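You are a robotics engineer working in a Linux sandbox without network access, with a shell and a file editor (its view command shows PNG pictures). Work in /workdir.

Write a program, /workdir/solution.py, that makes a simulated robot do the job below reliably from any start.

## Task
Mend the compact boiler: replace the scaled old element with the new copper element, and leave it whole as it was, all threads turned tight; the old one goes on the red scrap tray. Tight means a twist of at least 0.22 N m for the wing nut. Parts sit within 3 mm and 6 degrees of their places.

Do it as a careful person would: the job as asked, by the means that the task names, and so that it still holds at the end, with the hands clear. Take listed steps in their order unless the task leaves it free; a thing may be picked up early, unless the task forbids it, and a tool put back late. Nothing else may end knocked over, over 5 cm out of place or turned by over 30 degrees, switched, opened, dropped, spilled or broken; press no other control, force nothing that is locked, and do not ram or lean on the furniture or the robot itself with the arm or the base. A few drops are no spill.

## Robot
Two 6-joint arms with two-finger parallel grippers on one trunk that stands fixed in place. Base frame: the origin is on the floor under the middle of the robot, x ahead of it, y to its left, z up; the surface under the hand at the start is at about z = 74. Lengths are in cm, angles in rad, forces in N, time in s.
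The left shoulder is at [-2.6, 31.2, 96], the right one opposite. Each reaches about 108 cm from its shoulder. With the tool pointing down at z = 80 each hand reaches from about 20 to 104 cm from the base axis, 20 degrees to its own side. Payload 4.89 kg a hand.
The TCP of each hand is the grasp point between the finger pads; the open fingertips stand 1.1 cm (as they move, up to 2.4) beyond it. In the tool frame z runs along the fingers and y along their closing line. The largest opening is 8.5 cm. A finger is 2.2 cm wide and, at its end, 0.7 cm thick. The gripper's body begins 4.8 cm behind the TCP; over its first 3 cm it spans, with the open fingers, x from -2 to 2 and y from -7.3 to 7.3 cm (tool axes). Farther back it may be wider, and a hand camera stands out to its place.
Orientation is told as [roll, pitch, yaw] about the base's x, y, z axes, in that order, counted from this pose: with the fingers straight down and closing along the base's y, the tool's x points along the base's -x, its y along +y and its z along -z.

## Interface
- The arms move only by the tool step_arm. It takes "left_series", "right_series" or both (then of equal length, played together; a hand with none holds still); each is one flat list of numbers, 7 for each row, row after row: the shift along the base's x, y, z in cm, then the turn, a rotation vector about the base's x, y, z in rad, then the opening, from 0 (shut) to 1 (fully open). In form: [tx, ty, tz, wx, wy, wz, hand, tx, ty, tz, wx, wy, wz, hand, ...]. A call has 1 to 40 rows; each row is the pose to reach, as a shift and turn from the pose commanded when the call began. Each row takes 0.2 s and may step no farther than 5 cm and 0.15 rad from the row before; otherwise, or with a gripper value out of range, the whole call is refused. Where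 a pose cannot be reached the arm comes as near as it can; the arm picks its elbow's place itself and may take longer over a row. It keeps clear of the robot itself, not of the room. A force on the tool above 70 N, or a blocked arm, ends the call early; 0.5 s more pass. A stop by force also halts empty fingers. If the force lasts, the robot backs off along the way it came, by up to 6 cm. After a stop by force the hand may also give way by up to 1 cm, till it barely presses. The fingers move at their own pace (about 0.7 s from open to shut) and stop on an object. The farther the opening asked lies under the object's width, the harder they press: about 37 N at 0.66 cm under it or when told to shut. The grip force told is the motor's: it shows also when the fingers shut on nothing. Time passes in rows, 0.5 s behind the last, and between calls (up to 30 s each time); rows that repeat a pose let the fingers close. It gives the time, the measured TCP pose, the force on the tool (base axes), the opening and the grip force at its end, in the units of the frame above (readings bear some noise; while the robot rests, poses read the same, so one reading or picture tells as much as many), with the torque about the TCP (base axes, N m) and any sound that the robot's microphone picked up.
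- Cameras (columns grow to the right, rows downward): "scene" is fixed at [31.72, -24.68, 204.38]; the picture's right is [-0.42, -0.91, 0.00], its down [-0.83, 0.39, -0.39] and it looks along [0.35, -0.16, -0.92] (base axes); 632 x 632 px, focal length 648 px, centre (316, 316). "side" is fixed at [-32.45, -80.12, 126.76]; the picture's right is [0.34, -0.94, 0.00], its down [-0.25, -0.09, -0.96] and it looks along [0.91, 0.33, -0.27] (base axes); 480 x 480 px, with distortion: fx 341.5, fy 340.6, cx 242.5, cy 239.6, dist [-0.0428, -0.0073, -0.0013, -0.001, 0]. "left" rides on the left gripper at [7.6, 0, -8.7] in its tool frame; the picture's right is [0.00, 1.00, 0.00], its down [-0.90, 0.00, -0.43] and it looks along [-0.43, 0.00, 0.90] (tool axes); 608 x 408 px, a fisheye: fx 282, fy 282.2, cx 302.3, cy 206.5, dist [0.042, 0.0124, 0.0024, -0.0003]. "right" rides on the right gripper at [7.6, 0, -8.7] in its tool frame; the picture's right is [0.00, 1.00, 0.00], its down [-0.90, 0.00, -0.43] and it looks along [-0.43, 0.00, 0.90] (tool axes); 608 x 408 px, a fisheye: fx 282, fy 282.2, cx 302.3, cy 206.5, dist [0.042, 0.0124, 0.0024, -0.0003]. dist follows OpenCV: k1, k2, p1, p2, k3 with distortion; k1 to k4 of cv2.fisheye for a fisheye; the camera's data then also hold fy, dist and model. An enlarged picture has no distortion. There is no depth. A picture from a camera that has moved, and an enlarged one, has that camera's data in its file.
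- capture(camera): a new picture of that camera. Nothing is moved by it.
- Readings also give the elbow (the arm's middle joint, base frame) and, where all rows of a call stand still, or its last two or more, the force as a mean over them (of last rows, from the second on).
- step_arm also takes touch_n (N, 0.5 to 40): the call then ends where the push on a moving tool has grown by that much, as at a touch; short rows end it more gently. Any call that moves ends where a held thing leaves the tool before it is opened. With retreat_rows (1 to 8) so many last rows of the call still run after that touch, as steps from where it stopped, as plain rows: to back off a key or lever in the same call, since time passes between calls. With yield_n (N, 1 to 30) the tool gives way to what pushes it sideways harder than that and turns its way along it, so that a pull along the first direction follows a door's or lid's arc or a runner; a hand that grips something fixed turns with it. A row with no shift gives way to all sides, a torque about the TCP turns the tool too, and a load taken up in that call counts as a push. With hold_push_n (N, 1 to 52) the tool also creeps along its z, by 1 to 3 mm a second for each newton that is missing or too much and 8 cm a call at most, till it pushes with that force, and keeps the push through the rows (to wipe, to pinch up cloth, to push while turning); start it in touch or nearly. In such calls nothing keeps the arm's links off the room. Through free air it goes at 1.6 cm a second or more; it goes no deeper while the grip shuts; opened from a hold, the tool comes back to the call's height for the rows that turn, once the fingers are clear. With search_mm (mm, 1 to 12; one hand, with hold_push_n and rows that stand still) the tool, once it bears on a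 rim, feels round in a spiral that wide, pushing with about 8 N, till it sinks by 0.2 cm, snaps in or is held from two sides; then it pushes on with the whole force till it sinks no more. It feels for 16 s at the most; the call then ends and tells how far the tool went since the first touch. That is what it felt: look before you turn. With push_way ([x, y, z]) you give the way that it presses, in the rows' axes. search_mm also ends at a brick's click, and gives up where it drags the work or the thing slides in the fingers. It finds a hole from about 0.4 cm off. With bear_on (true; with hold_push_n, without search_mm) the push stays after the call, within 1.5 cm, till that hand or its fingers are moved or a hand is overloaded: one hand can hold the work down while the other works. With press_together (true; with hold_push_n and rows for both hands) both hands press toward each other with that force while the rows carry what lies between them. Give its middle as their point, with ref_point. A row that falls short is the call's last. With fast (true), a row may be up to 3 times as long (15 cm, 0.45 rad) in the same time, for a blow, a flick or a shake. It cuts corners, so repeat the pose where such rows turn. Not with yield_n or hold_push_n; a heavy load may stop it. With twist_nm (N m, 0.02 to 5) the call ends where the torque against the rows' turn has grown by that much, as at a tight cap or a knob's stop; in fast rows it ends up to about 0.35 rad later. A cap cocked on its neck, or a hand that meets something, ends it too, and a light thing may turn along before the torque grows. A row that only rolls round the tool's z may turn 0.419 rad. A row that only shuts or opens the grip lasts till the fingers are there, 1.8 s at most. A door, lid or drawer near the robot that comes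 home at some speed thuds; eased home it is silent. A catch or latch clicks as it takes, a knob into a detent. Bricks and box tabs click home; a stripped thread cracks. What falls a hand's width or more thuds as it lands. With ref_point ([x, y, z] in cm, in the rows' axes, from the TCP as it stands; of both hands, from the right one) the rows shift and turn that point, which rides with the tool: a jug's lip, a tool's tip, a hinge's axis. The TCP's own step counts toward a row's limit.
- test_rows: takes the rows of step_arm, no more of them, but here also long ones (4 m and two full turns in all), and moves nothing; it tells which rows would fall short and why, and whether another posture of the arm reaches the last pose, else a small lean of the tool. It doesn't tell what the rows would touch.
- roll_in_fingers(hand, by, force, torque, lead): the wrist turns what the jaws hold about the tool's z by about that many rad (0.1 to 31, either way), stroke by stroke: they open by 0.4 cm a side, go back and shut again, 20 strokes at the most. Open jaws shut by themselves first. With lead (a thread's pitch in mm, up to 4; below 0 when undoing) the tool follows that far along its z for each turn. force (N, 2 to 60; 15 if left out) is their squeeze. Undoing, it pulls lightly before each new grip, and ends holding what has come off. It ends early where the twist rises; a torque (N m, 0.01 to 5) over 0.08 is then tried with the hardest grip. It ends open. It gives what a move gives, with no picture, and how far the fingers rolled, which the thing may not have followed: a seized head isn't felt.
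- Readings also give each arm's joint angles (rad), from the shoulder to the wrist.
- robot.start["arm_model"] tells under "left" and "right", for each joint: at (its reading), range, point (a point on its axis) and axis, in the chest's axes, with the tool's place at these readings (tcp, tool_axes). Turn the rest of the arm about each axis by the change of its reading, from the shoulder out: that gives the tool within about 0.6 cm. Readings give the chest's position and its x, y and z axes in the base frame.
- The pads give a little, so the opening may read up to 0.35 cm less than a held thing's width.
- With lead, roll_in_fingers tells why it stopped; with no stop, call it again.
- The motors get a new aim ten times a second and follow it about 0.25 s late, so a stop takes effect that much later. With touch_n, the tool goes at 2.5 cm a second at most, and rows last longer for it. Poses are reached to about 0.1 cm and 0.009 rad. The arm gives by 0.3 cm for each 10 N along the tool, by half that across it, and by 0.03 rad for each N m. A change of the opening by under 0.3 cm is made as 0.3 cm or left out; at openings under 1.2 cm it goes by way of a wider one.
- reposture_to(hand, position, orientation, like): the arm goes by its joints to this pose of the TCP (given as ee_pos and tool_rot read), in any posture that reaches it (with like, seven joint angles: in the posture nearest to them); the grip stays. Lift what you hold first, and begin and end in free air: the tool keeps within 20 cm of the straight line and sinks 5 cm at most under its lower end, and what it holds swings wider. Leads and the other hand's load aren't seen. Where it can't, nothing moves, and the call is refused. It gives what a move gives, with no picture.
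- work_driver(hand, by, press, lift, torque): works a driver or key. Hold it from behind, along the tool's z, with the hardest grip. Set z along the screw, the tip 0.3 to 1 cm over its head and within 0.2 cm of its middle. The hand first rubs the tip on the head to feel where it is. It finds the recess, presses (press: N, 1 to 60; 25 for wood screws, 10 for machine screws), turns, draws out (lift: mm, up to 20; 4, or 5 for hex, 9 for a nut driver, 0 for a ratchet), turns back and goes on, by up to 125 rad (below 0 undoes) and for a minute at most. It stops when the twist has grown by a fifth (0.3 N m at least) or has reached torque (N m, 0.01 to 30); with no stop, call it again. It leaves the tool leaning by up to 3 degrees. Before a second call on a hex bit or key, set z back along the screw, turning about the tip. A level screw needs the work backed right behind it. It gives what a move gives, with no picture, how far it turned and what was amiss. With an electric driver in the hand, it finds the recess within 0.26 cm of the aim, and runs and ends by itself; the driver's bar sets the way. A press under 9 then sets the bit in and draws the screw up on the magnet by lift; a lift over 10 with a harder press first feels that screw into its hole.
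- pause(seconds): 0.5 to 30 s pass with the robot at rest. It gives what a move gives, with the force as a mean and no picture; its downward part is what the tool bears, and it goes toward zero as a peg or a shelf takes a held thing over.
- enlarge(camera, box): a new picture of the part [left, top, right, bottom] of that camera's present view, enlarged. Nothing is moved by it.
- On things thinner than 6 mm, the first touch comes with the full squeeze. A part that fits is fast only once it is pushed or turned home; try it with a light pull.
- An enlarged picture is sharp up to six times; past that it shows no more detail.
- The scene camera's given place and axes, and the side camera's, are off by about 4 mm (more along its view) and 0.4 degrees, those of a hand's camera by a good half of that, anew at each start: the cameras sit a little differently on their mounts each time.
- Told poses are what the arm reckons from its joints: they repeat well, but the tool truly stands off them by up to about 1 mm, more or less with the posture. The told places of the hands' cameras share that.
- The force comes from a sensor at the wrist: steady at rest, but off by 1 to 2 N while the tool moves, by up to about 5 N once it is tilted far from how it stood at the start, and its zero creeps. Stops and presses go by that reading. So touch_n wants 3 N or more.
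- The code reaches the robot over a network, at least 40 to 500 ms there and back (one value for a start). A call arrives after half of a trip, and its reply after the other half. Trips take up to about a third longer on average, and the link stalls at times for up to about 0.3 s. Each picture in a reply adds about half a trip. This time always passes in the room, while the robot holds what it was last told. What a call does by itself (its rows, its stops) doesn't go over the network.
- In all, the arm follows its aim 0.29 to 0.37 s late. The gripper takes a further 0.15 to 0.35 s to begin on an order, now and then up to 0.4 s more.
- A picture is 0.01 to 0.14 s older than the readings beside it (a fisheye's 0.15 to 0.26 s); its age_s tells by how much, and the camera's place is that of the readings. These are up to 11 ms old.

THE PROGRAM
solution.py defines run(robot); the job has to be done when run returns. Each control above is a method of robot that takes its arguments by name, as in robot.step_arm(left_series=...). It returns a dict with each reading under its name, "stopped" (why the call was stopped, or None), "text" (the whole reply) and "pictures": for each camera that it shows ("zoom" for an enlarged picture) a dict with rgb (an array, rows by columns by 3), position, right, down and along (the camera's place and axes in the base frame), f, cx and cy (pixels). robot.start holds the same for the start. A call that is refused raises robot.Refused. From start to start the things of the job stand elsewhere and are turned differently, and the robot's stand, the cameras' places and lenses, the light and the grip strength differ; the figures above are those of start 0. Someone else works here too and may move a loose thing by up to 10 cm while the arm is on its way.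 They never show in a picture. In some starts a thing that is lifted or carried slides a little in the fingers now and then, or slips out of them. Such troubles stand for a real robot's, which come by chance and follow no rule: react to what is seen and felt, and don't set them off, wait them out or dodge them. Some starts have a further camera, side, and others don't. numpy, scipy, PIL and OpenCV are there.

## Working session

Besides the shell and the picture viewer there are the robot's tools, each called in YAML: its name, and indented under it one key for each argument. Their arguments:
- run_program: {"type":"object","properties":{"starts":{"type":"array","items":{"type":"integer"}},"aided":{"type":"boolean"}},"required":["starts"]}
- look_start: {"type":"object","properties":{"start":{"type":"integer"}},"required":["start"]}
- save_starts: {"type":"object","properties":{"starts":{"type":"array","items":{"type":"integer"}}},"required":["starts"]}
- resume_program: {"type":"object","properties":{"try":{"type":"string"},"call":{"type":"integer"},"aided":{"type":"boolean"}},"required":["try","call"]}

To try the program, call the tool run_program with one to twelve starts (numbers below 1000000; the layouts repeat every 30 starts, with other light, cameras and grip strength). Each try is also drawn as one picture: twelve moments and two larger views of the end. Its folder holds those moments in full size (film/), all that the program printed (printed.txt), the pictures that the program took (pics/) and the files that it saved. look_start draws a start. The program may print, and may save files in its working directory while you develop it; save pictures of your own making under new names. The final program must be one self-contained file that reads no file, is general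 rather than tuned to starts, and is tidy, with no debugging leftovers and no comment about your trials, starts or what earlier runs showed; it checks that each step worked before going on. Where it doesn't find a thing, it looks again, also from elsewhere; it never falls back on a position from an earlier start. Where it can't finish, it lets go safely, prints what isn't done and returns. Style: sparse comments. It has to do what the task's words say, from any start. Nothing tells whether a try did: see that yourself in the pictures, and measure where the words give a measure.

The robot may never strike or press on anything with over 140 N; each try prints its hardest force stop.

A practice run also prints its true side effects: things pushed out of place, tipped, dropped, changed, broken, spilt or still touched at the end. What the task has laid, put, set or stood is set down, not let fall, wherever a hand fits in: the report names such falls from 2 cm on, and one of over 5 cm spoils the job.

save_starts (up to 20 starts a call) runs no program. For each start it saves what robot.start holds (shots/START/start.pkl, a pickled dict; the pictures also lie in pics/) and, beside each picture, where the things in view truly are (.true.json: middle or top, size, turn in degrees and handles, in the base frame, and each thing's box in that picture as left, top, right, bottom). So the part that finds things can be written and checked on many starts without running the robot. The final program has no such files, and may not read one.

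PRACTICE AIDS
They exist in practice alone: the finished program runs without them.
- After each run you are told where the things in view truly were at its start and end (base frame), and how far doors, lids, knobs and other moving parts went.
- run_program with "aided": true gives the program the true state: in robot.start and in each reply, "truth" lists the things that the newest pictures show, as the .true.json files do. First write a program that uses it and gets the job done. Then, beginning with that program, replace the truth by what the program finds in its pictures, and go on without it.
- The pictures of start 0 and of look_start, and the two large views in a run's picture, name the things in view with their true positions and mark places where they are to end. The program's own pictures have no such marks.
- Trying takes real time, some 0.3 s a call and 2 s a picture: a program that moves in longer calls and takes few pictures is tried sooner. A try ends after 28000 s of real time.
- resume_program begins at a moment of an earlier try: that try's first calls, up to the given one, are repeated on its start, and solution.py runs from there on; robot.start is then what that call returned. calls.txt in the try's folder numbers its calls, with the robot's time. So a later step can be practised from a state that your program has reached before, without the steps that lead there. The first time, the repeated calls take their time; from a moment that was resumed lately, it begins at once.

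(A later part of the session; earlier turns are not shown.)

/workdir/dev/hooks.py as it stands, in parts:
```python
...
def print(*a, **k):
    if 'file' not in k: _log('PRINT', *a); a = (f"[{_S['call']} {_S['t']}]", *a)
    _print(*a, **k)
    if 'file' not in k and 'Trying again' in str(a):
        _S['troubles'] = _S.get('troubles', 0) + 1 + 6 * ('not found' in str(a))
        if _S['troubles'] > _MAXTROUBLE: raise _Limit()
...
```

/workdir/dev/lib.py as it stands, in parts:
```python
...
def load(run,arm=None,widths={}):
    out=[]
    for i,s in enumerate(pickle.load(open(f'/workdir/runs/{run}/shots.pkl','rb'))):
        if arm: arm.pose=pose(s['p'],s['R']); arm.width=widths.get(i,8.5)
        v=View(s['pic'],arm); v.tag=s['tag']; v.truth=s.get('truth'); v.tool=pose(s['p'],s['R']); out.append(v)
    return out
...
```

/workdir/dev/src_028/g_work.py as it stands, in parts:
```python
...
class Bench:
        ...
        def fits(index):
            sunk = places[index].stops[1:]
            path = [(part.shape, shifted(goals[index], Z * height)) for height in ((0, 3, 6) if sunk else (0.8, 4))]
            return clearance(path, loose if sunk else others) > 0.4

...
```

```bash
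cd /workdir && cat src/a_geom.py src/b_shape.py src/c_parts.py
```

```text
import collections
import contextlib
import functools
import itertools
import math
import re

import cv2
import numpy as np
from scipy.spatial import ConvexHull

X, Y, Z = np.eye(3)
DOWN = np.diag([-1.0, 1.0, -1.0])


class Trouble(Exception):
    """A step did not work."""


class DeadEnd(Trouble):
    """A step did not work, and trying again is unlikely to help."""


# ---------------------------------------------------------------- poses

def rot(vector):
    return cv2.Rodrigues(np.asarray(vector, float))[0]


def rotvec(R):
    axis = np.array([R[2, 1] - R[1, 2], R[0, 2] - R[2, 0], R[1, 0] - R[0, 1]]) / 2
    sine, cosine = np.linalg.norm(axis), (np.trace(R[:3, :3]) - 1) / 2
    if cosine > -0.99:
        return axis * (math.atan2(sine, cosine) / max(sine, 1e-12))
    outer = (R[:3, :3] + R[:3, :3].T) / 2 - cosine * np.eye(3)
    way = unit(outer[np.argmax(np.diag(outer))])
    return way * math.atan2(sine, cosine) * (1 if way @ axis >= 0 else -1)


def unit(vector):
    return vector / np.maximum(np.linalg.norm(vector, axis=-1, keepdims=True), 1e-12)


def wrap(angle, period=2 * math.pi):
    return (angle + period / 2) % period - period / 2


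def swings(least, most, step):
    """Values to both sides of zero, the smallest first."""
    return sorted({sign * size for size in np.arange(least, most + 0.01, step) for sign in (1, -1)}, key=abs)


def pose(position=(0, 0, 0), R=np.eye(3)):
    T = np.eye(4)
    T[:3, :3], T[:3, 3] = R, position
    return T


def flat(x, y, z=0.0, yaw=0.0):
    return pose((x, y, z), rot(Z * yaw))


def inv(T):
    return pose(-T[:3, :3].T @ T[:3, 3], T[:3, :3].T)


def apply(T, points):
    return np.asarray(points, float) @ T[:3, :3].T + T[:3, 3]


def shifted(T, shift):
    return pose(T[:3, 3] + shift, T[:3, :3])


def raised(T, height):
    return pose((*T[:2, 3], height), T[:3, :3])


def turned(T, vector, about):
    R = rot(vector)
    return pose(about + R @ (T[:3, 3] - about), R @ T[:3, :3])


def between(A, B, share):
    R = rot(rotvec(B[:3, :3] @ A[:3, :3].T) * share) @ A[:3, :3]
    return pose(A[:3, 3] + (B[:3, 3] - A[:3, 3]) * share, R)


def gap(A, B):
    return np.linalg.norm(A[:3, 3] - B[:3, 3]), np.linalg.norm(rotvec(A[:3, :3] @ B[:3, :3].T))


def differ(A, B, distance, angle):
    return np.any(np.greater(gap(A, B), (distance, angle)))


def heading(vector):
    return math.atan2(vector[1], vector[0])


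def lean(axis):
    """The level rotation vector that takes the vertical onto this axis."""
    return unit(np.cross(Z, axis)) * math.acos(np.clip(axis[2], -1, 1))


def tilt(T):
    return math.acos(np.clip(T[2, 2], -1, 1))


def yaw_of(T):
    return heading(rot(-lean(T[:3, 2])) @ T[:3, 0])
# ---------------------------------------------------------------- shapes

def ring(points, z):
    return np.c_[points, np.full(len(points), z)]


def circle(radius, x=0.0, y=0.0, count=24):
    return oval(radius, radius, 2, count) + (x, y)


def oval(a, b, power, count=40):
    angle = (np.arange(count) + 0.5) * 2 * math.pi / count
    c, s = np.cos(angle), np.sin(angle)
    radius = (np.abs(c) ** power + np.abs(s) ** power) ** (-1 / power)
    return np.c_[a * radius * c, b * radius * s]


def plate(x0, x1, y0, y1, corner=0.0, steps=1):
    """A rectangle with cut (one step) or rounded corners."""
    points = []
    for k, (x, y) in enumerate([(x1 - corner, y1 - corner), (x0 + corner, y1 - corner),
                                (x0 + corner, y0 + corner), (x1 - corner, y0 + corner)]):
        for angle in (k + np.linspace(0, 1, steps + 1 if corner else 1)) * math.pi / 2:
            points.append((x + corner * math.cos(angle), y + corner * math.sin(angle)))
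    return np.array(points)


def fourfold(quarter):
    quarter = np.array(quarter, float)
    half = np.vstack([quarter, quarter[::-1] * (-1, 1)])
    return np.vstack([half, -half])


def prism(outline, z0, z1, top=None):
    return np.vstack([ring(outline, z0), ring(outline if top is None else top, z1)])


def box(x0, x1, y0, y1, z0, z1):
    return prism(plate(x0, x1, y0, y1), z0, z1)


def rod(a, b, radius):
    a, b = np.array(a, float), np.array(b, float)
    return apply(pose(a, rot(lean(unit(b - a)))), prism(circle(radius, count=16), 0, np.linalg.norm(b - a)))


def mirrored(*solids):
    """The solids and their copies half a turn round the vertical."""
    return [*solids, *(solid * (-1, -1, 1) for solid in solids)]


class Shape:
    """Convex solids with sample points along their edges, true to within the tolerance.

    Marks are closed lines drawn on it. Plain solids have no edges, and outlines have nothing else."""

    def __init__(self, solids, marks=(), spacing=0.5, plain=(), outlines=(), tolerance=0.035):
        self.planes, self.corners, self.sketches, self.tolerance, samples = [], [], {}, tolerance, []
        for index, points in enumerate([*outlines, *solids, *plain], -len(outlines)):
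            hull = ConvexHull(points)
            if index >= 0:
                self.planes.append(np.unique(hull.equations.round(5), axis=0))
                self.corners.append(points[hull.vertices])
            if index >= len(solids):
                continue
            for face, k in itertools.product(range(len(hull.simplices)), range(3)):
                other = hull.neighbors[face, k]
                n1, n2 = hull.equations[face, :3], hull.equations[other, :3]
                if face < other and n1 @ n2 < 0.9999:
                    samples.append((*points[np.delete(hull.simplices[face], k)], n1, n2, (n1 @ n2 < 0.87, 0, 0)))
        for line in marks:
            samples += [(a, b, Z, Z, (1, 1, 0)) for a, b in zip(line, np.roll(line, -1, axis=0))]
        samples = np.array(samples, float).reshape(-1, 5, 3)
        length = np.linalg.norm(samples[:, 1] - samples[:, 0], axis=1)
        counts = np.maximum(1, np.round(length / spacing)).astype(int)
        share = np.concatenate([[], *((np.arange(n) + 0.5) / n for n in counts)])[:, None]
        a, b, self.side1, self.side2, kind = np.repeat(samples, counts, axis=0).transpose(1, 0, 2)
        self.points, self.ways = a + (b - a) * share, unit(b - a)
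        self.crease, self.drawn = kind[:, 0] > 0, kind[:, 1]
        self.weights = np.repeat(length / counts, counts) / spacing
        self.hull = np.vstack(self.corners)
        self.low, self.high = self.hull.min(axis=0), self.hull.max(axis=0)
        self.middle, self.radius = (self.low + self.high) / 2, np.linalg.norm(self.high - self.low) / 2
        probes = np.vstack([self.hull, self.points])
        self.probes = probes[np.unique(np.floor(probes / (2 * spacing)), axis=0, return_index=True)[1]]

    def hides(self, eye, points):
        hidden = np.zeros(len(points), bool)
        for planes in self.planes:
            start = planes[:, :3] @ eye + planes[:, 3] + 0.03
            end = points @ planes[:, :3].T + planes[:, 3] + 0.03
            with np.errstate(divide='ignore', invalid='ignore'):
                crossing = start / (start - end)
            enter = np.where(start > 0, np.where(end < 0, crossing, 9), 0).max(axis=1)
            leave = np.where((start <= 0) & (end > 0), crossing, 1).min(axis=1)
            hidden |= enter < leave
        return hidden

    def edges(self, eye):
        """The samples that show as edges from this place."""
        sight = eye - self.points
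        front1, front2 = (sight * self.side1).sum(1) > 0, (sight * self.side2).sum(1) > 0
        index = np.flatnonzero((front1 != front2) | (front1 & self.crease))
        return index[~self.hides(eye, self.points[index] + 0.3 * self.drawn[index, None] * Z)]

    def sketch(self, eye, count=96):
        """So many evenly spread samples of the edges that show from about this side."""
        side = tuple(np.round(6 * unit(eye - self.middle)))
        if side not in self.sketches:
            index = self.edges(self.middle + (eye - self.middle) * max(1, self.radius / np.linalg.norm(eye - self.middle)))
            length = np.cumsum(self.weights[index])
            self.sketches[side] = index[np.searchsorted(length, (np.arange(count) + 0.5) / count * length[-1])]
        return self.sketches[side]

    def distance(self, points, limit):
        """How near the points come, up to that limit."""
        points = points[((points > self.low - limit) & (points < self.high + limit)).all(axis=1)]
        if not len(points):
            return limit
        return min(limit, *((points @ planes[:, :3].T + planes[:, 3]).max(axis=1).min() for planes in self.planes))

    def top(self, points):
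        """The height of the shape at these places."""
        best = np.full(len(points), -np.inf)
        for planes in self.planes:
            upper = planes[planes[:, 2] > 0.01]
            height = (-(points[:, :2] @ upper[:, :2].T + upper[:, 3]) / upper[:, 2]).min(axis=1)
            inside = (np.c_[points[:, :2], height] @ planes[:, :3].T + planes[:, 3]).max(axis=1) < 0.01
            best = np.where(inside, np.maximum(best, height), best)
        return best


def clearance(moving, fixed, limit=3.0):
    """The least distance between two lists of shapes with their poses."""
    for (a, A), (b, B) in itertools.product(moving, fixed):
        if np.linalg.norm(apply(A, a.middle) - apply(B, b.middle)) < a.radius + b.radius + limit:
            relative = inv(B) @ A
            limit = min(limit, b.distance(apply(relative, a.probes), max(limit, 0.0)))
            limit = min(limit, a.distance(apply(inv(relative), b.probes), max(limit, 0.0)))
            if limit < -1:
                break
    return limit
# The boiler, the board and the table have their origin on the floor under the element, x away from the robot.
TABLE_TOP, BOARD_TOP, BOILER_TOP, NUT_SEAT = 74.0, 75.2, 90.2, 91.1
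STUD, TUBE = 7.8, np.array([-10.2, -33.1, 83.6])
BOARD_SOLIDS = [box(-17.7, 15.3, -38, 38, TABLE_TOP, BOARD_TOP), prism(circle(1.2, *TUBE[:2]), BOARD_TOP, TUBE[2]),
                box(-0.7, 4.7, -32.6, -30.1, BOARD_TOP, 84.9), box(-0.7, 4.7, -22.0, -19.5, BOARD_TOP, 84.9)]
CASE = prism(plate(-13.0, 12.4, -12.4, 12.4, 3.6, 5), 75.8, 89.4, plate(-12.8, 12.2, -12.2, 12.2, 3.5, 5))
CASE_TOP = ring(plate(-12.25, 11.65, -11.6, 11.6, 3.0, 5), BOILER_TOP)
CASE_MARKS = [ring(plate(-10.62, -6.96, -8.78, -3.97), BOILER_TOP), ring(circle(0.8, -8.75, 8.0), BOILER_TOP + 0.05)]
COVER_BODY = prism(fourfold([(5.42, 8.05), (5.1, 10.17), (4.27, 10.62)]), 0, 6.6,
                   fourfold([(5.1, 7.75), (4.8, 9.93), (3.87, 10.26)]))
COVER_HANDLE = box(-1.2, 1.2, -4.35, 4.35, 6.6, 8.35)
TRAY_SOLID = prism(plate(-9.6, 9.6, -8.7, 8.7, 1.0, 4), 0, 3.0, plate(-10, 10, -9, 9, 1.1, 4))

ROOM = Shape([], plain=[box(-23.5, 55, -125, 49, 70, TABLE_TOP), box(-150, 60, 50, 60, 0, 200),
                        prism(plate(21, 52, -68, -5), TABLE_TOP, 102, plate(30, 44, -68, -5)),
                        prism(plate(0, 25, -70, -44.5, 4), TABLE_TOP, 83, plate(4, 21, -66, -49, 4)),
                        box(-18, 20, -115, -76, TABLE_TOP, 79)])
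BOARD = Shape(BOARD_SOLIDS, plain=[box(-0.7, 4.7, -32.6, -32.1, 84.9, 85.5), box(-0.7, 4.7, -20.0, -19.5, 84.9, 85.5),
                                   box(-17.7, 15.3, -38, 38, 70, BOARD_TOP)])
BOILER = Shape([prism(oval(4.17, 6.35, 2.6), 89.4, 90.68),
                *mirrored(prism(circle(0.89, 0, STUD), 89.4, 90.8),
                          np.vstack([prism(circle(0.39, 0, STUD), 90.8, 92.43), ring(circle(0.3, 0, STUD), 92.6)]))],
               [ring(fourfold([(5.81, 8.44), (5.48, 10.36), (4.5, 11.0)]), BOILER_TOP), *CASE_MARKS], 0.3,
               plain=[CASE, box(-12.2, -5.9, -11.5, 11.5, 89.4, BOILER_TOP), box(5.9, 11.6, -11.5, 11.5, 89.4, BOILER_TOP)])
SHUT_SOLIDS = [np.vstack([CASE, CASE_TOP]), COVER_BODY + 89.4 * Z, COVER_HANDLE + 89.4 * Z]
SHUT_BOILER = Shape(SHUT_SOLIDS[1:], CASE_MARKS, 0.4, plain=SHUT_SOLIDS[:1])
BENCH = Shape([*SHUT_SOLIDS, *BOARD_SOLIDS, TRAY_SOLID + (0, 26.5, BOARD_TOP)], CASE_MARKS, 1.0)
TRAY = Shape([TRAY_SOLID])
TRAY_WALLS = Shape([], plain=[box(-10, 10, -9, 9, 0, 0.4),
                              *mirrored(box(9.4, 10, -9, 9, 0, 3), box(-10, 10, 8.4, 9, 0, 3))])
COVER_WALL = COVER_BODY[[0, 11, 12, 23]]
COVER = Shape([COVER_HANDLE], outlines=[COVER_BODY], tolerance=0.09,
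              plain=[*mirrored(COVER_BODY[COVER_BODY[:, 1] > 0], np.vstack([COVER_WALL, COVER_WALL - 0.3 * X])),
                     prism(COVER_BODY[12:, :2], 6.3, 6.6)])
THERMOSTAT = Shape([np.vstack([prism(circle(2.0), 0, 1.76), ring(circle(1.8), 1.97)]), prism(circle(0.3), -7.9, 0)],
                   [ring(circle(0.72), 2.0)], 0.2)
WING = np.array([(x, y, z) for x in (-0.18, 0.18)
                 for y, z in [(0.55, 0.25), (1.66, 0.94), (1.79, 1.93), (1.31, 2.11), (0.55, 0.95)]])
NUT = Shape([prism(circle(0.78), 0, 1.04), *mirrored(WING)], [ring(circle(0.43), 1.04)], 0.12)
FRAME = Shape(mirrored(box(2.55, 2.8, -5.78, 5.78, 0, 1.38), box(2.0, 2.8, -5.78, 5.78, 0, 0.27),
                       box(-2.0, 2.0, 4.43, 5.78, 0, 0.27), box(-1.19, 1.19, 5.78, 7.04, 0, 0.27),
                       prism(circle(1.2, 0, STUD), 0, 0.27)), mirrored(ring(circle(0.48, 0, STUD), 0.27)), 0.3)
ELEMENT = Shape([prism(oval(3.6, 5.8, 2.6), 0, 0.5), prism(circle(1.1), 0.3, 3.0), prism(circle(0.58), -6.9, 0),
                 *mirrored(prism(circle(0.38, 1.35, 2.95), -7.8, 0), prism(circle(0.38, 1.35, -2.95), -7.8, 0),
                           rod((1.35, -1.9, -8.82), (1.35, 1.9, -8.82), 0.38),
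                           prism(circle(0.38, 0, 3.0), 0.3, 0.8), box(-0.04, 0.04, 2.69, 3.31, 0.8, 1.66))],
                [ring(oval(3.0, 5.2, 2.6), 0.6), ring(circle(0.41), 2.86)], 0.3)
SOCKET = Shape([prism(circle(1.2), BOARD_TOP - TUBE[2], 0)], [ring(circle(0.6), -0.25)], 0.2)
WRIST = Shape([prism(circle(4.2, count=12), -24, -8), box(3, 10, -2.5, 2.5, -13, -7)])
JOINT = Shape([prism(circle(6, count=8), -6, 6)], spacing=1.0)


def fingertip(opening):
    return np.interp(opening, [0, 1.5, 4.6, 7.0, 8.5], [2.4, 2.35, 2.0, 1.55, 1.1])


@functools.lru_cache
def fingers(opening):
    y, tip = opening / 2, fingertip(opening)
    knuckle = 5.2 + 0.25 * opening
    pad = box(-1.15, 1.15, y, y + 0.8, tip - 3.8, tip)
    finger = np.vstack([ring(plate(-0.7, 0.7, y + 0.7, y + 1.4), tip - 0.8),
                        ring(plate(-0.7, 0.7, y + 0.7, y + 2.0), tip - 3.8)])
    link = np.vstack([ring(plate(-1.7, 1.7, y + 0.4, y + 1.9), tip - 3.7),
                      ring(plate(-1.1, 1.1, y + 0.4, y + 3.9), tip - 4.2), ring(plate(-2.0, 2.0, 0.6, knuckle), -7.8)])
    return Shape([*mirrored(pad, finger, link), box(-3.0, 3.0, -3.8, 3.8, -8.0, -6.0)], spacing=0.3)
```

```bash
cd /workdir && cat src/d_vision.py
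```

```text
# ---------------------------------------------------------------- vision

MOUNT_SPREAD = np.array([0.3, 0.25, 0.35, 0.005, 0.005, 0.005])
SLOPES = 12


class View:
    """A picture with its camera; a hand camera's place is corrected by its arm's calibration."""

    def __init__(self, picture, arm=None):
        self.lens, self.arm, self.rgb = picture, arm, np.asarray(picture['rgb'])
        axes = np.array([picture[key] for key in ('right', 'down', 'along')], float).T
        left, _, right = np.linalg.svd(axes)
        self.told = pose(picture['position'], left @ right)
        self.tool = arm.pose if arm else np.eye(4)
        self.hand = [(fingers(round(arm.width, 1)), arm.pose)] if arm else []
        self.load = [(arm.part.shape, arm.pose @ arm.held)] if arm and arm.part else []
        self.fields = {}

    def mounted(self, mount):
        camera = pose(self.told[:3, 3], self.tool[:3, :3])
        return camera @ twist(mount) @ inv(camera) @ self.told

    @property
    def frame(self):
        return self.mounted(self.arm.mount) if self.arm else self.told

    def project(self, points, frame=None):
        local = apply(inv(self.frame if frame is None else frame), points)
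        return lens_pixels(self.lens, local)

    def contains(self, pixels, border=3):
        height, width = self.rgb.shape[:2]
        return ((pixels > border) & (pixels < (width - 1 - border, height - 1 - border))).all(axis=-1)

    def scale(self, point):
        """Pixels for each cm at this point."""
        return self.lens['f'] / max(apply(inv(self.frame), point)[2], 1.0)

    def field(self, level):
        """Squared colour gradient with doubled angle, at a level of the picture pyramid."""
        if level not in self.fields:
            image = np.log(self.rgb.astype(np.float32) + 14)
            for _ in range(level):
                image = cv2.pyrDown(image)
            image = cv2.GaussianBlur(image, (0, 0), 0.7 if level else 1.1)
            grey = image.mean(axis=2, keepdims=True)
            image = grey * 0.5 + (image - grey) * 1.5
            dx, dy = (cv2.Sobel(image, cv2.CV_32F, *order) / 8 for order in ((1, 0), (0, 1)))
            field = np.dstack([(dx * dx - dy * dy).sum(axis=2), (2 * dx * dy).sum(axis=2)])
            floor = max(0.012 ** 2, 6 * np.median(np.linalg.norm(field, axis=2)))
            self.fields[level] = field / np.float32(floor)
        return self.fields[level]

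    def votes(self, level, blur, known):
        """For each slope a picture of where such edges stand out, all stacked with gaps.

        The hand, its load and the edges of the known things are left out."""
        fine = max(level - 2, 0)
        field = self.field(fine)
        mask = np.ones(field.shape[:2], np.float32)

        def drawn(T, points):
            return np.clip(16 * self.project(apply(T, points)) / 2 ** fine, -30000, 30000).astype(np.int32)

        for shape, T in self.hand + self.load:
            for corners in shape.corners:
                cv2.fillConvexPoly(mask, cv2.convexHull(drawn(T, corners)), 0, shift=4)
        mask = cv2.erode(mask, None, iterations=2 ** (level - fine))
        for shape, T in known:
            index = self.visible(shape, T, [other for other in known if other[1] is not T])
            ends = drawn(T, shape.points[index, None] + shape.ways[index, None] * [[-0.2], [0.2]])
            width = np.clip(round(0.2 * self.scale(apply(T, shape.middle)) / 2 ** fine), 1, 5)
            cv2.polylines(mask, list(ends), False, 0, int(width), shift=4)
        field = field * (mask / (np.linalg.norm(field, axis=2) + 2))[..., None]
        for _ in range(level - fine):
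            field = cv2.pyrDown(field)
        field = cv2.GaussianBlur(field, (0, 0), blur)
        layers = [np.maximum(field @ np.float32([math.cos(angle), math.sin(angle)]), -0.2)
                  for angle in np.arange(SLOPES) * 2 * math.pi / SLOPES]
        clutter = cv2.GaussianBlur(np.mean(layers, axis=0), (0, 0), 4 * blur)
        return np.vstack([np.pad(layer - clutter, ((0, len(layer)), (0, 0))) for layer in layers])

    def visible(self, shape, T, others=()):
        eye = self.frame[:3, 3]
        index = shape.edges(apply(inv(T), eye))
        points = apply(T, shape.points[index])
        keep = self.contains(self.project(points))
        for other, place in [*others, *self.hand]:
            back = inv(place)
            keep[keep] = ~other.hides(apply(back, eye), apply(back, points[keep]))
        return index[keep]

    def exposure(self, shape, T, others):
        """The share of the shape's edges that are in the picture and behind nothing else."""
        facing = shape.edges(apply(inv(T), self.frame[:3, 3]))
        return shape.weights[self.visible(shape, T, others)].sum() / (shape.weights[facing].sum() + 1)

    def hues(self, shape, T, others):
        """Colours without their brightness, taken a little inside the shape's edges."""
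        points = 0.7 * shape.points[self.visible(shape, T, others)] + 0.3 * shape.middle
        pixels = self.project(apply(T, points)).round().astype(int)
        columns, rows = pixels[self.contains(pixels)].T
        colours = np.log(cv2.blur(self.rgb, (5, 5))[rows, columns] + 14.0)
        return colours - colours.mean(axis=1, keepdims=True)

    def normals(self, points, ways):
        pixels = self.project(points)
        along = unit(self.project(points + 0.02 * ways) - pixels)
        return pixels, along[:, ::-1] * (1, -1)

    def match(self, pixels, normals, blur):
        """For each sample the offset to the edge across it and the trust in that, both soft by blur pixels."""
        level = int(np.clip(math.log2(max(blur / 2.5, 1)), 0, 3))
        size = 2 ** level
        span = math.ceil(2.5 * blur / size) + 2
        steps = np.arange(-span, span + 1)
        grid = pixels[:, None] / size + normals[:, None] * steps[:, None]
        field = cv2.remap(self.field(level), grid.astype(np.float32), None, cv2.INTER_LINEAR)
        power = np.maximum((field * doubled(normals)[:, None]).sum(axis=2), 0)
        before, here, after = (np.sqrt(power[:, k:2 * span - 1 + k]) for k in range(3))
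        peak = (here > before) & (here >= after)
        offsets = (steps[1:-1] + peak * 0.5 * (after - before) / np.maximum(2 * here - before - after, 1e-6)) * size
        votes = peak * here ** 2 / (here ** 2 + 1) * np.exp(-0.5 * (offsets / blur) ** 2)
        chosen = votes * np.sqrt(here)
        return (chosen * offsets).sum(axis=1) / (chosen.sum(axis=1) + 1e-9), votes.max(axis=1)


def lens_pixels(lens, local):
    x, y, z = np.moveaxis(local, -1, 0)
    k = lens.get('dist')
    if lens.get('model') == 'fisheye':
        radius = np.hypot(x, y) + 1e-9
        angle = np.arctan2(radius, z)
        gain = angle * np.polyval([*k[3::-1], 1], angle ** 2) / radius
    else:
        gain = 1 / np.maximum(z, 1e-3)
        if k is not None:
            square = np.minimum((x * x + y * y) * gain ** 2, 2)
            gain = gain * (1 + k[0] * square + k[1] * square ** 2)
    return np.stack([lens['cx'] + lens['f'] * gain * x, lens['cy'] + lens.get('fy', lens['f']) * gain * y], axis=-1)


def doubled(normals):
    return np.c_[normals[:, 0] ** 2 - normals[:, 1] ** 2, 2 * normals[:, 0] * normals[:, 1]]


def overlaps(points, ways):
    """For each pair of edge samples, how nearly they fall together."""
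    return np.exp(-((points[:, None] - points) ** 2).sum(axis=2)) * (ways @ ways.T) ** 2


def twist(numbers):
    return pose(numbers[:3], rot(numbers[3:]))


def support(shape, T, views, others=(), strict=False):
    """The share of the expected edges that the pictures show.

    If strict, edges that fall together count once, and the weakest slope counts for half."""
    shares, weights = [0.0], [5.0]
    for view in views:
        index = view.visible(shape, T, others)
        if len(index):
            pixels, normals = view.normals(apply(T, shape.points[index]), shape.ways[index] @ T[:3, :3].T)
            trust = view.match(pixels, normals, max(1.0, shape.tolerance * view.scale(apply(T, shape.middle))))[1]
            lengths = shape.weights[index]
            if strict:
                size = shape.radius * view.scale(apply(T, shape.middle)) / 8.5
                crowd = overlaps(pixels / size, normals) @ lengths
                lengths = lengths * np.median(crowd) / crowd
            slopes = (normals @ circle(1, count=16).T) ** 4 * lengths[:, None]
            share, weakest = trust @ lengths / lengths.sum(), (trust @ slopes / (slopes.sum(axis=0) + 2)).min()
            shares.append(math.sqrt(share * weakest) if strict else share)
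            weights.append(lengths.sum())
    return np.average(shares, weights=weights)


def fit(shape, start, views, spread, reach, others=(), axes=None, calibrate=None):
    """Refines a pose on the edges within reach (cm). spread holds its six uncertainties in the given axes.

    With calibrate, that arm's camera mount is refined along with it."""
    axes = start if axes is None else axes
    rest = inv(axes) @ start
    mount = calibrate.mount.copy() if calibrate else np.zeros(6)
    numbers = np.r_[np.zeros(6), mount]
    sigma = np.r_[np.maximum(spread, 1e-5), MOUNT_SPREAD if calibrate else np.full(6, 1e-5)]
    free = np.flatnonzero(sigma > 2e-5)

    def pixels_at(view, points, values):
        frame = view.mounted(values[6:]) if calibrate and view.arm is calibrate else None
        return view.project(apply(axes @ twist(values[:6]) @ rest, points), frame)

    T, chosen = start, None
    softness = [*np.geomspace(max(reach / 2, 0.04), 0.04, 3 + int(3 * math.log2(max(reach / 0.08, 1)))), 0.03, 0.03]
    for step, soft in enumerate(softness):
        if step % 3 == 0:
            chosen = [view.visible(shape, T, others) for view in views]
        H, g = np.diag(sigma[free] ** -2.0), -numbers[free] / sigma[free] ** 2
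        for view, index in zip(views, chosen):
            if not len(index):
                continue
            points = shape.points[index]
            pixels, normals = view.normals(apply(T, points), shape.ways[index] @ T[:3, :3].T)
            blur = max(1.0, soft * view.scale(apply(T, shape.middle)))
            offsets, trust = view.match(pixels, normals, blur)
            J = np.array([((pixels_at(view, points, numbers + 1e-4 * np.eye(12)[k]) - pixels) * normals).sum(axis=1)
                          for k in free]) / 1e-4
            weight = trust * shape.weights[index] / (1.5 * blur) ** 2
            H, g = H + (J * weight) @ J.T, g + J @ (weight * offsets)
        numbers[free] += np.linalg.solve(H, g)
        T = axes @ twist(numbers[:6]) @ rest
        if calibrate:
            calibrate.mount = numbers[6:].copy()
    return T, support(shape, T, views, others)


def ranked(finds):
    return sorted(finds, key=lambda found: -found[1])


def best(finds):
    return ranked(finds)[0]


def quadratic(points):
    terms = np.c_[np.ones(len(points)), points]
    return np.stack([terms[:, a] * terms[:, b] for a in range(4) for b in range(a, 4)], axis=1).astype(np.float32)


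def rater(shape, places, step, view, ballot, offset):
    """A function that rates a stance at each of these places, which lie close together as the view sees them."""
    frame, middle = view.frame, places.mean(axis=0)
    probes = np.array(list(itertools.product((-0.4, 0, 0.4), repeat=3))) * (np.ptp(places, axis=0) + step)
    terms, solver = quadratic(places - middle), np.linalg.pinv(quadratic(probes))
    size = step * view.scale(middle + offset)
    level = int(np.clip(round(math.log2(max(size / 3, 1))), 0, 4))
    votes = ballot(level, max(0.5, round(1.3 * size / 2 ** level) / 5))

    def rate(stance):
        index = shape.sketch((frame[:3, 3] - middle - stance[:3, 3]) @ stance[:3, :3])
        points = apply(stance, shape.points[index]) + middle
        ahead = points + 0.02 * shape.ways[index] @ stance[:3, :3].T
        pixels = view.project(np.vstack([points + probes[:, None], ahead[None]]), frame) / 2 ** level
        along = unit(pixels[-1] - pixels[len(probes) // 2])
        rarity = 1 / overlaps(pixels[-1] * 2 ** level / (1.5 * size), along).sum(axis=1)
        layer = np.round(np.arctan2(-along[:, 0], along[:, 1]) / math.pi * SLOPES) % SLOPES
        pixels[..., 1] += layer * (len(votes) // SLOPES)
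        spots = terms @ (solver @ pixels[:-1].reshape(len(probes), -1)).astype(np.float32)
        seen = np.vstack([cv2.remap(votes, batch, None, cv2.INTER_NEAREST)
                          for batch in np.array_split(spots.reshape(len(places), -1, 2), 1 + len(places) // 30000)])
        slopes = np.float32((circle(1, count=8)[:4] @ along.T) ** 4 * (rarity / rarity.mean()) ** 0.7)
        shares = slopes / (slopes.sum(axis=1, keepdims=True) + 4) @ seen.T
        return (shares.mean(axis=0) + shares.min(axis=0)) * math.sqrt(rarity.mean())

    return rate


def search(shape, stances, places, step, views, count, crowd=3, known=()):
    """So many of the best poses among all stances set at all places; no more than a crowd lie close together."""
    raters = []
    for view in views:
        extent = np.linalg.norm(places.mean(axis=0) - view.frame[:3, 3]) / 2.2
        tiles = np.unique((places - places.min(axis=0)) // extent, axis=0, return_inverse=True)[1].ravel()
        ballot = functools.cache(functools.partial(view.votes, known=known))
        raters += [(members, rater(shape, places[members], step, view, ballot, apply(stances[0], shape.middle)))
                   for members in (np.flatnonzero(tiles == tile) for tile in range(tiles.max() + 1))]
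    highest, choice = np.full(len(places), -np.inf), np.zeros(len(places), int)
    for row, stance in enumerate(stances):
        scores = np.zeros(len(places))
        for members, rate in raters:
            scores[members] += rate(stance)
        choice[scores > highest] = row
        highest = np.maximum(highest, scores)
    found = []
    for index in np.argsort(-highest)[:300 * count]:
        T = shifted(stances[choice[index]], places[index])
        near = [other for other in found if np.linalg.norm(apply(T - other, shape.middle)) < 7 * step]
        if len(near) < crowd and all(differ(T, other, 2.5 * step, 0.4) for other in near):
            found.append(T)
        if len(found) == count:
            break
    return found


def grid(middle, span, step):
    steps = [np.arange(-round(half / step), round(half / step) + 1) * step for half in np.broadcast_to(span, 2)]
    return np.array([(x, y, 0) for x in steps[0] for y in steps[1]]) + middle


def stacked(places, span, step):
    return np.vstack([places + Z * height for height in swings(0, span, step)])
```

```bash
cd /workdir && cat dev/ed.py && cat > /tmp/tr.py <<'P'
import pickle,glob,numpy as np
out=[]
for f in sorted(glob.glob('runs/0[12]*/**/fits.pkl',recursive=True)):
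    with open(f,'rb') as h:
        while True:
            try: r=pickle.load(h)
            except Exception: break
            if r['name']=='scrap tray': out.append((f.split('/')[1],r['kind'],r['call'],round(r['seen'],2)))
for o in sorted(out,key=lambda o:o[3])[:40]: print(o)
print(len(out))
P
OMP_NUM_THREADS=1 python /tmp/tr.py; awk 'length>120 {print FILENAME":"FNR": "length}' src/*.py
```

```text
def sub(f,a,b,n=1):
    f=f if '/' in f else [g for g in __import__('glob').glob('/workdir/src/'+f+'_*.py')][0]
    s=open(f).read(); assert s.count(a)>=1,(f,a)
    if n==1: assert s.count(a)==1,(f,a,s.count(a))
    open(f,'w').write(s.replace(a,b))
def span(f,a,b,new):
    f=f if '/' in f else [g for g in __import__('glob').glob('/workdir/src/'+f+'_*.py')][0]
    s=open(f).read(); i=s.index(a); j=s.index(b,i) if b else len(s)
    open(f,'w').write(s[:i]+new+s[j:])
src/b_shape.py:110: 123
src/c_parts.py:24: 124
src/f_things.py:164: 125
src/g_work.py:22: 133
src/g_work.py:61: 122
src/g_work.py:79: 124
src/g_work.py:122: 127
src/g_work.py:203: 125
src/g_work.py:248: 123
src/g_work.py:281: 121
src/g_work.py:285: 139
src/g_work.py:347: 121
src/g_work.py:362: 121
src/h_job.py:282: 124Traceback (most recent call last):
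  File "/tmp/tr.py", line 8, in <module>
    if r['name']=='scrap tray': out.append((f.split('/')[1],r['kind'],r['call'],round(r['seen'],2)))
       ~^^^^^^^^
TypeError: list indices must be integers or slices, not str
```

```bash
cd /workdir && sed -i "s/if r\['name'\]==/if isinstance(r,dict) and r['name']==/" /tmp/tr.py && OMP_NUM_THREADS=1 python /tmp/tr.py
```

```text
('027_start180', 'check', 144, np.float64(0.05))
('027_start183', 'check', 151, np.float64(0.05))
('028_start190', 'check', 153, np.float64(0.09))
('027_start162', 'check', 154, np.float64(0.1))
('027_start181', 'check', 177, np.float64(0.1))
('028_start189', 'check', 144, np.float64(0.1))
('027_start182', 'check', 153, np.float64(0.12))
('027_start186', 'check', 144, np.float64(0.12))
('027_start184', 'check', 183, np.float64(0.15))
('016_start13', 'measure', 444, np.float64(0.17))
('016_start13', 'scan', 448, np.float64(0.17))
('016_start13', 'scan', 456, np.float64(0.18))
('016_start13', 'measure', 416, np.float64(0.2))
('016_start13', 'scan', 452, np.float64(0.2))
('016_start13', 'measure', 438, np.float64(0.22))
('016_start13', 'measure', 408, np.float64(0.23))
('016_start13', 'scan', 446, np.float64(0.23))
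('016_start13', 'scan', 418, np.float64(0.27))
('016_start13', 'scan', 454, np.float64(0.27))
('016_start13', 'scan', 450, np.float64(0.28))
('016_start13', 'measure', 431, np.float64(0.29))
('016_start13', 'scan', 410, np.float64(0.33))
('027_start184', 'check', 214, np.float64(0.34))
('027_start184', 'check', 208, np.float64(0.35))
('016_start13', 'scan', 434, np.float64(0.36))
('027_start184', 'check', 201, np.float64(0.36))
('027_start184', 'check', 211, np.float64(0.36))
('027_start184', 'check', 230, np.float64(0.37))
('027_start184', 'check', 238, np.float64(0.37))
('027_start184', 'check', 222, np.float64(0.38))
('016_start13', 'scan', 412, np.float64(0.4))
('016_start13', 'scan', 427, np.float64(0.4))
('016_start13', 'check', 402, np.float64(0.41))
('016_start13', 'scan', 404, np.float64(0.41))
('028_start192', 'check', 152, np.float64(0.42))
('028_start192', 'check', 398, np.float64(0.43))
('016_start13', 'scan', 440, np.float64(0.47))
('016_start13', 'check', 459, np.float64(0.48))
('027_start184', 'measure', 191, np.float64(0.5))
('027_start180', 'measure', 154, np.float64(0.51))
197
```

```bash
cd /workdir && sed -i "s/\[:40\]/[38:90]/" /tmp/tr.py && OMP_NUM_THREADS=1 python /tmp/tr.py | sed 's/np.float64//' | paste - - ; grep -h "scrap tray" runs/027_start184/*/log.txt runs/027_start184/log.txt 2>/dev/null | cut -c1-220 | head -30
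```

```text
('027_start184', 'measure', 191, (0.5))	('027_start180', 'measure', 154, (0.51))
('028_start182', 'check', 495, (0.51))	('016_start13', 'check', 157, (0.52))
('027_start180', 'scan', 150, (0.52))	('028_start189', 'measure', 154, (0.52))
('025_start123', 'check', 489, (0.53))	('028_start184', 'check', 194, (0.53))
('019_start63', 'check', 360, (0.54))	('026_start153', 'check', 370, (0.54))
('019_start72', 'check', 360, (0.55))	('019_start73', 'check', 368, (0.56))
('027_start184', 'scan', 187, (0.56))	('028_start189', 'check', 391, (0.56))
('028_start193', 'check', 180, (0.56))	('027_start163', 'check', 423, (0.57))
('027_start184', 'check', 194, (0.57))	('026_start150', 'check', 416, (0.58))
('027_start181', 'measure', 185, (0.58))	('027_start183', 'check', 168, (0.59))
('026_start156', 'check', 363, (0.6))	('019_start73', 'check', 157, (0.61))
('025_start120', 'check', 422, (0.61))	('027_start183', 'check', 160, (0.61))
('027_start183', 'check', 171, (0.61))	('027_start183', 'check', 179, (0.61))
('027_start183', 'check', 187, (0.61))	('027_start183', 'check', 198, (0.61))
('028_start193', 'check', 436, (0.61))	('028_start183', 'check', 436, (0.62))
('018_start40', 'check', 373, (0.63))	('027_start183', 'check', 195, (0.63))
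('016_start7', 'check', 140, (0.64))	('028_start184', 'check', 424, (0.64))
('019_start69', 'check', 398, (0.65))	('026_start151', 'check', 356, (0.65))
('027_start183', 'measure', 157, (0.65))	('015_start31', 'check', 367, (0.66))
('015_start34', 'check', 142, (0.66))	('019_start60', 'check', 351, (0.66))
('025_start121', 'check', 419, (0.66))	('026_start159', 'check', 358, (0.66))
('026_start160', 'check', 371, (0.66))	('027_start180', 'check', 403, (0.66))
('015_start34', 'check', 357, (0.67))	('025_start134', 'check', 431, (0.67))
('026_start156', 'check', 144, (0.67))	('028_start189', 'scan', 150, (0.67))
('015_start31', 'check', 140, (0.68))	('021_start100', 'check', 469, (0.68))
('027_start186', 'measure', 152, (0.68))	('018_start32', 'check', 404, (0.69))
197	
[ 180  587.1] >> put ('scrap tray', array([0.  , 0.  , 9.59]), 0.0)
[ 180  587.1] >> lower ('scrap tray', array([0.  , 0.  , 9.59]), 0.0)
[ 183  592.0] check scrap tray: seen 0.15 at [ 2.98 29.11 75.2 ] yaw 0.0 moved [-0.22 -0.23  0.  ] ERR [3.29 2.51 0.  ] yaw 0.0 tilt 0.0/0 
[ 183  592.0] PRINT Trying again: the scrap tray is not where it was.
[ 183  592.0] >> locate scrap tray
[ 187  604.1] scan scrap tray cpu 6 0.56 [-0.11 26.55 76.58] t0.00 | 0.56 [-0.11 26.55 76.58] t0.00 | 0.56 [-0.11 26.55 76.58] t0.00 | 0.56 [-0.11 26.56 76.58] t0.00 ERR [ 0.07  0.13 -0.12] yaw 0.6 tilt 0.0/0
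[ 191  620.5] measure scrap tray cpu 2 0.50 [ 1.   27.37 75.88] t0.00 | 0.50 [ 1.   27.37 75.88] t0.00 | 0.45 [-0.13 26.58 76.73] t0.00 | 0.45 [-0.13 26.58 76.73] t0.00 ERR [ 1.23  0.88 -0.82] yaw -89.6 tilt 0.0/0
[ 191  620.5] >> put ('scrap tray', array([-0.  ,  0.  ,  9.59]), 0.0)
[ 191  620.5] >> lower ('scrap tray', array([-0.  ,  0.  ,  9.59]), 0.0)
[ 194  627.8] check scrap tray: seen 0.57 at [ 1.15 27.68 74.38] yaw 90.3 moved [0.16 0.31 0.  ] ERR [ 1.39  1.19 -0.82] yaw -89.7 tilt 0.0/0 
[ 198  637.4] >> put ('scrap tray', array([-0.  , -0.  ,  9.59]), 0.0)
[ 198  637.4] >> lower ('scrap tray', array([-0.  , -0.  ,  9.59]), 0.0)
[ 201  640.7] check scrap tray: seen 0.36 at [ 1.19 27.27 74.38] yaw 90.2 moved [ 0.02 -0.42  0.  ] ERR [ 1.41  0.77 -0.82] yaw -89.8 tilt 0.0/0 
[ 205  648.1] >> put ('scrap tray', array([-0.  , -0.  ,  9.59]), 0.0)
[ 205  648.1] >> lower ('scrap tray', array([-0.  , -0.  ,  9.59]), 0.0)
[ 208  651.4] check scrap tray: seen 0.35 at [ 1.37 27.26 74.38] yaw 90.2 moved [ 0.18 -0.01  0.  ] ERR [ 1.59  0.76 -0.82] yaw -89.7 tilt 0.0/0 
[ 211  654.9] check scrap tray: seen 0.36 at [ 1.37 27.26 74.38] yaw 90.3 moved [-0. -0.  0.] ERR [ 1.59  0.75 -0.82] yaw -89.6 tilt 0.0/0 
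[ 214  656.8] check scrap tray: seen 0.34 at [ 1.35 27.28 74.38] yaw 90.2 moved [-0.01  0.02  0.  ] ERR [ 1.57  0.78 -0.82] yaw -89.7 tilt 0.0/0 
[ 219  664.5] >> put ('scrap tray', array([-0.  , -0.  ,  9.59]), 0.0)
[ 219  664.5] >> lower ('scrap tray', array([-0.  , -0.  ,  9.59]), 0.0)
[ 222  667.7] check scrap tray: seen 0.38 at [ 1.42 27.28 74.38] yaw 90.2 moved [0.07 0.   0.  ] ERR [ 1.64  0.78 -0.82] yaw -89.8 tilt 0.0/0 
[ 227  675.4] >> put ('scrap tray', array([-0.  , -0.  ,  9.59]), 0.0)
[ 227  675.4] >> lower ('scrap tray', array([-0.  , -0.  ,  9.59]), 0.0)
[ 230  678.4] check scrap tray: seen 0.37 at [ 1.37 27.26 74.38] yaw 90.3 moved [-0.05 -0.02  0.  ] ERR [ 1.59  0.76 -0.82] yaw -89.7 tilt 0.0/0 
[ 235  686.1] >> put ('scrap tray', array([-0.  , -0.  ,  9.59]), 0.0)
[ 235  686.1] >> lower ('scrap tray', array([-0.  , -0.  ,  9.59]), 0.0)
[ 238  689.1] check scrap tray: seen 0.37 at [ 1.36 27.28 74.38] yaw 90.2 moved [-0.01  0.02  0.  ] ERR [ 1.58  0.78 -0.82] yaw -89.7 tilt 0.0/0 
```

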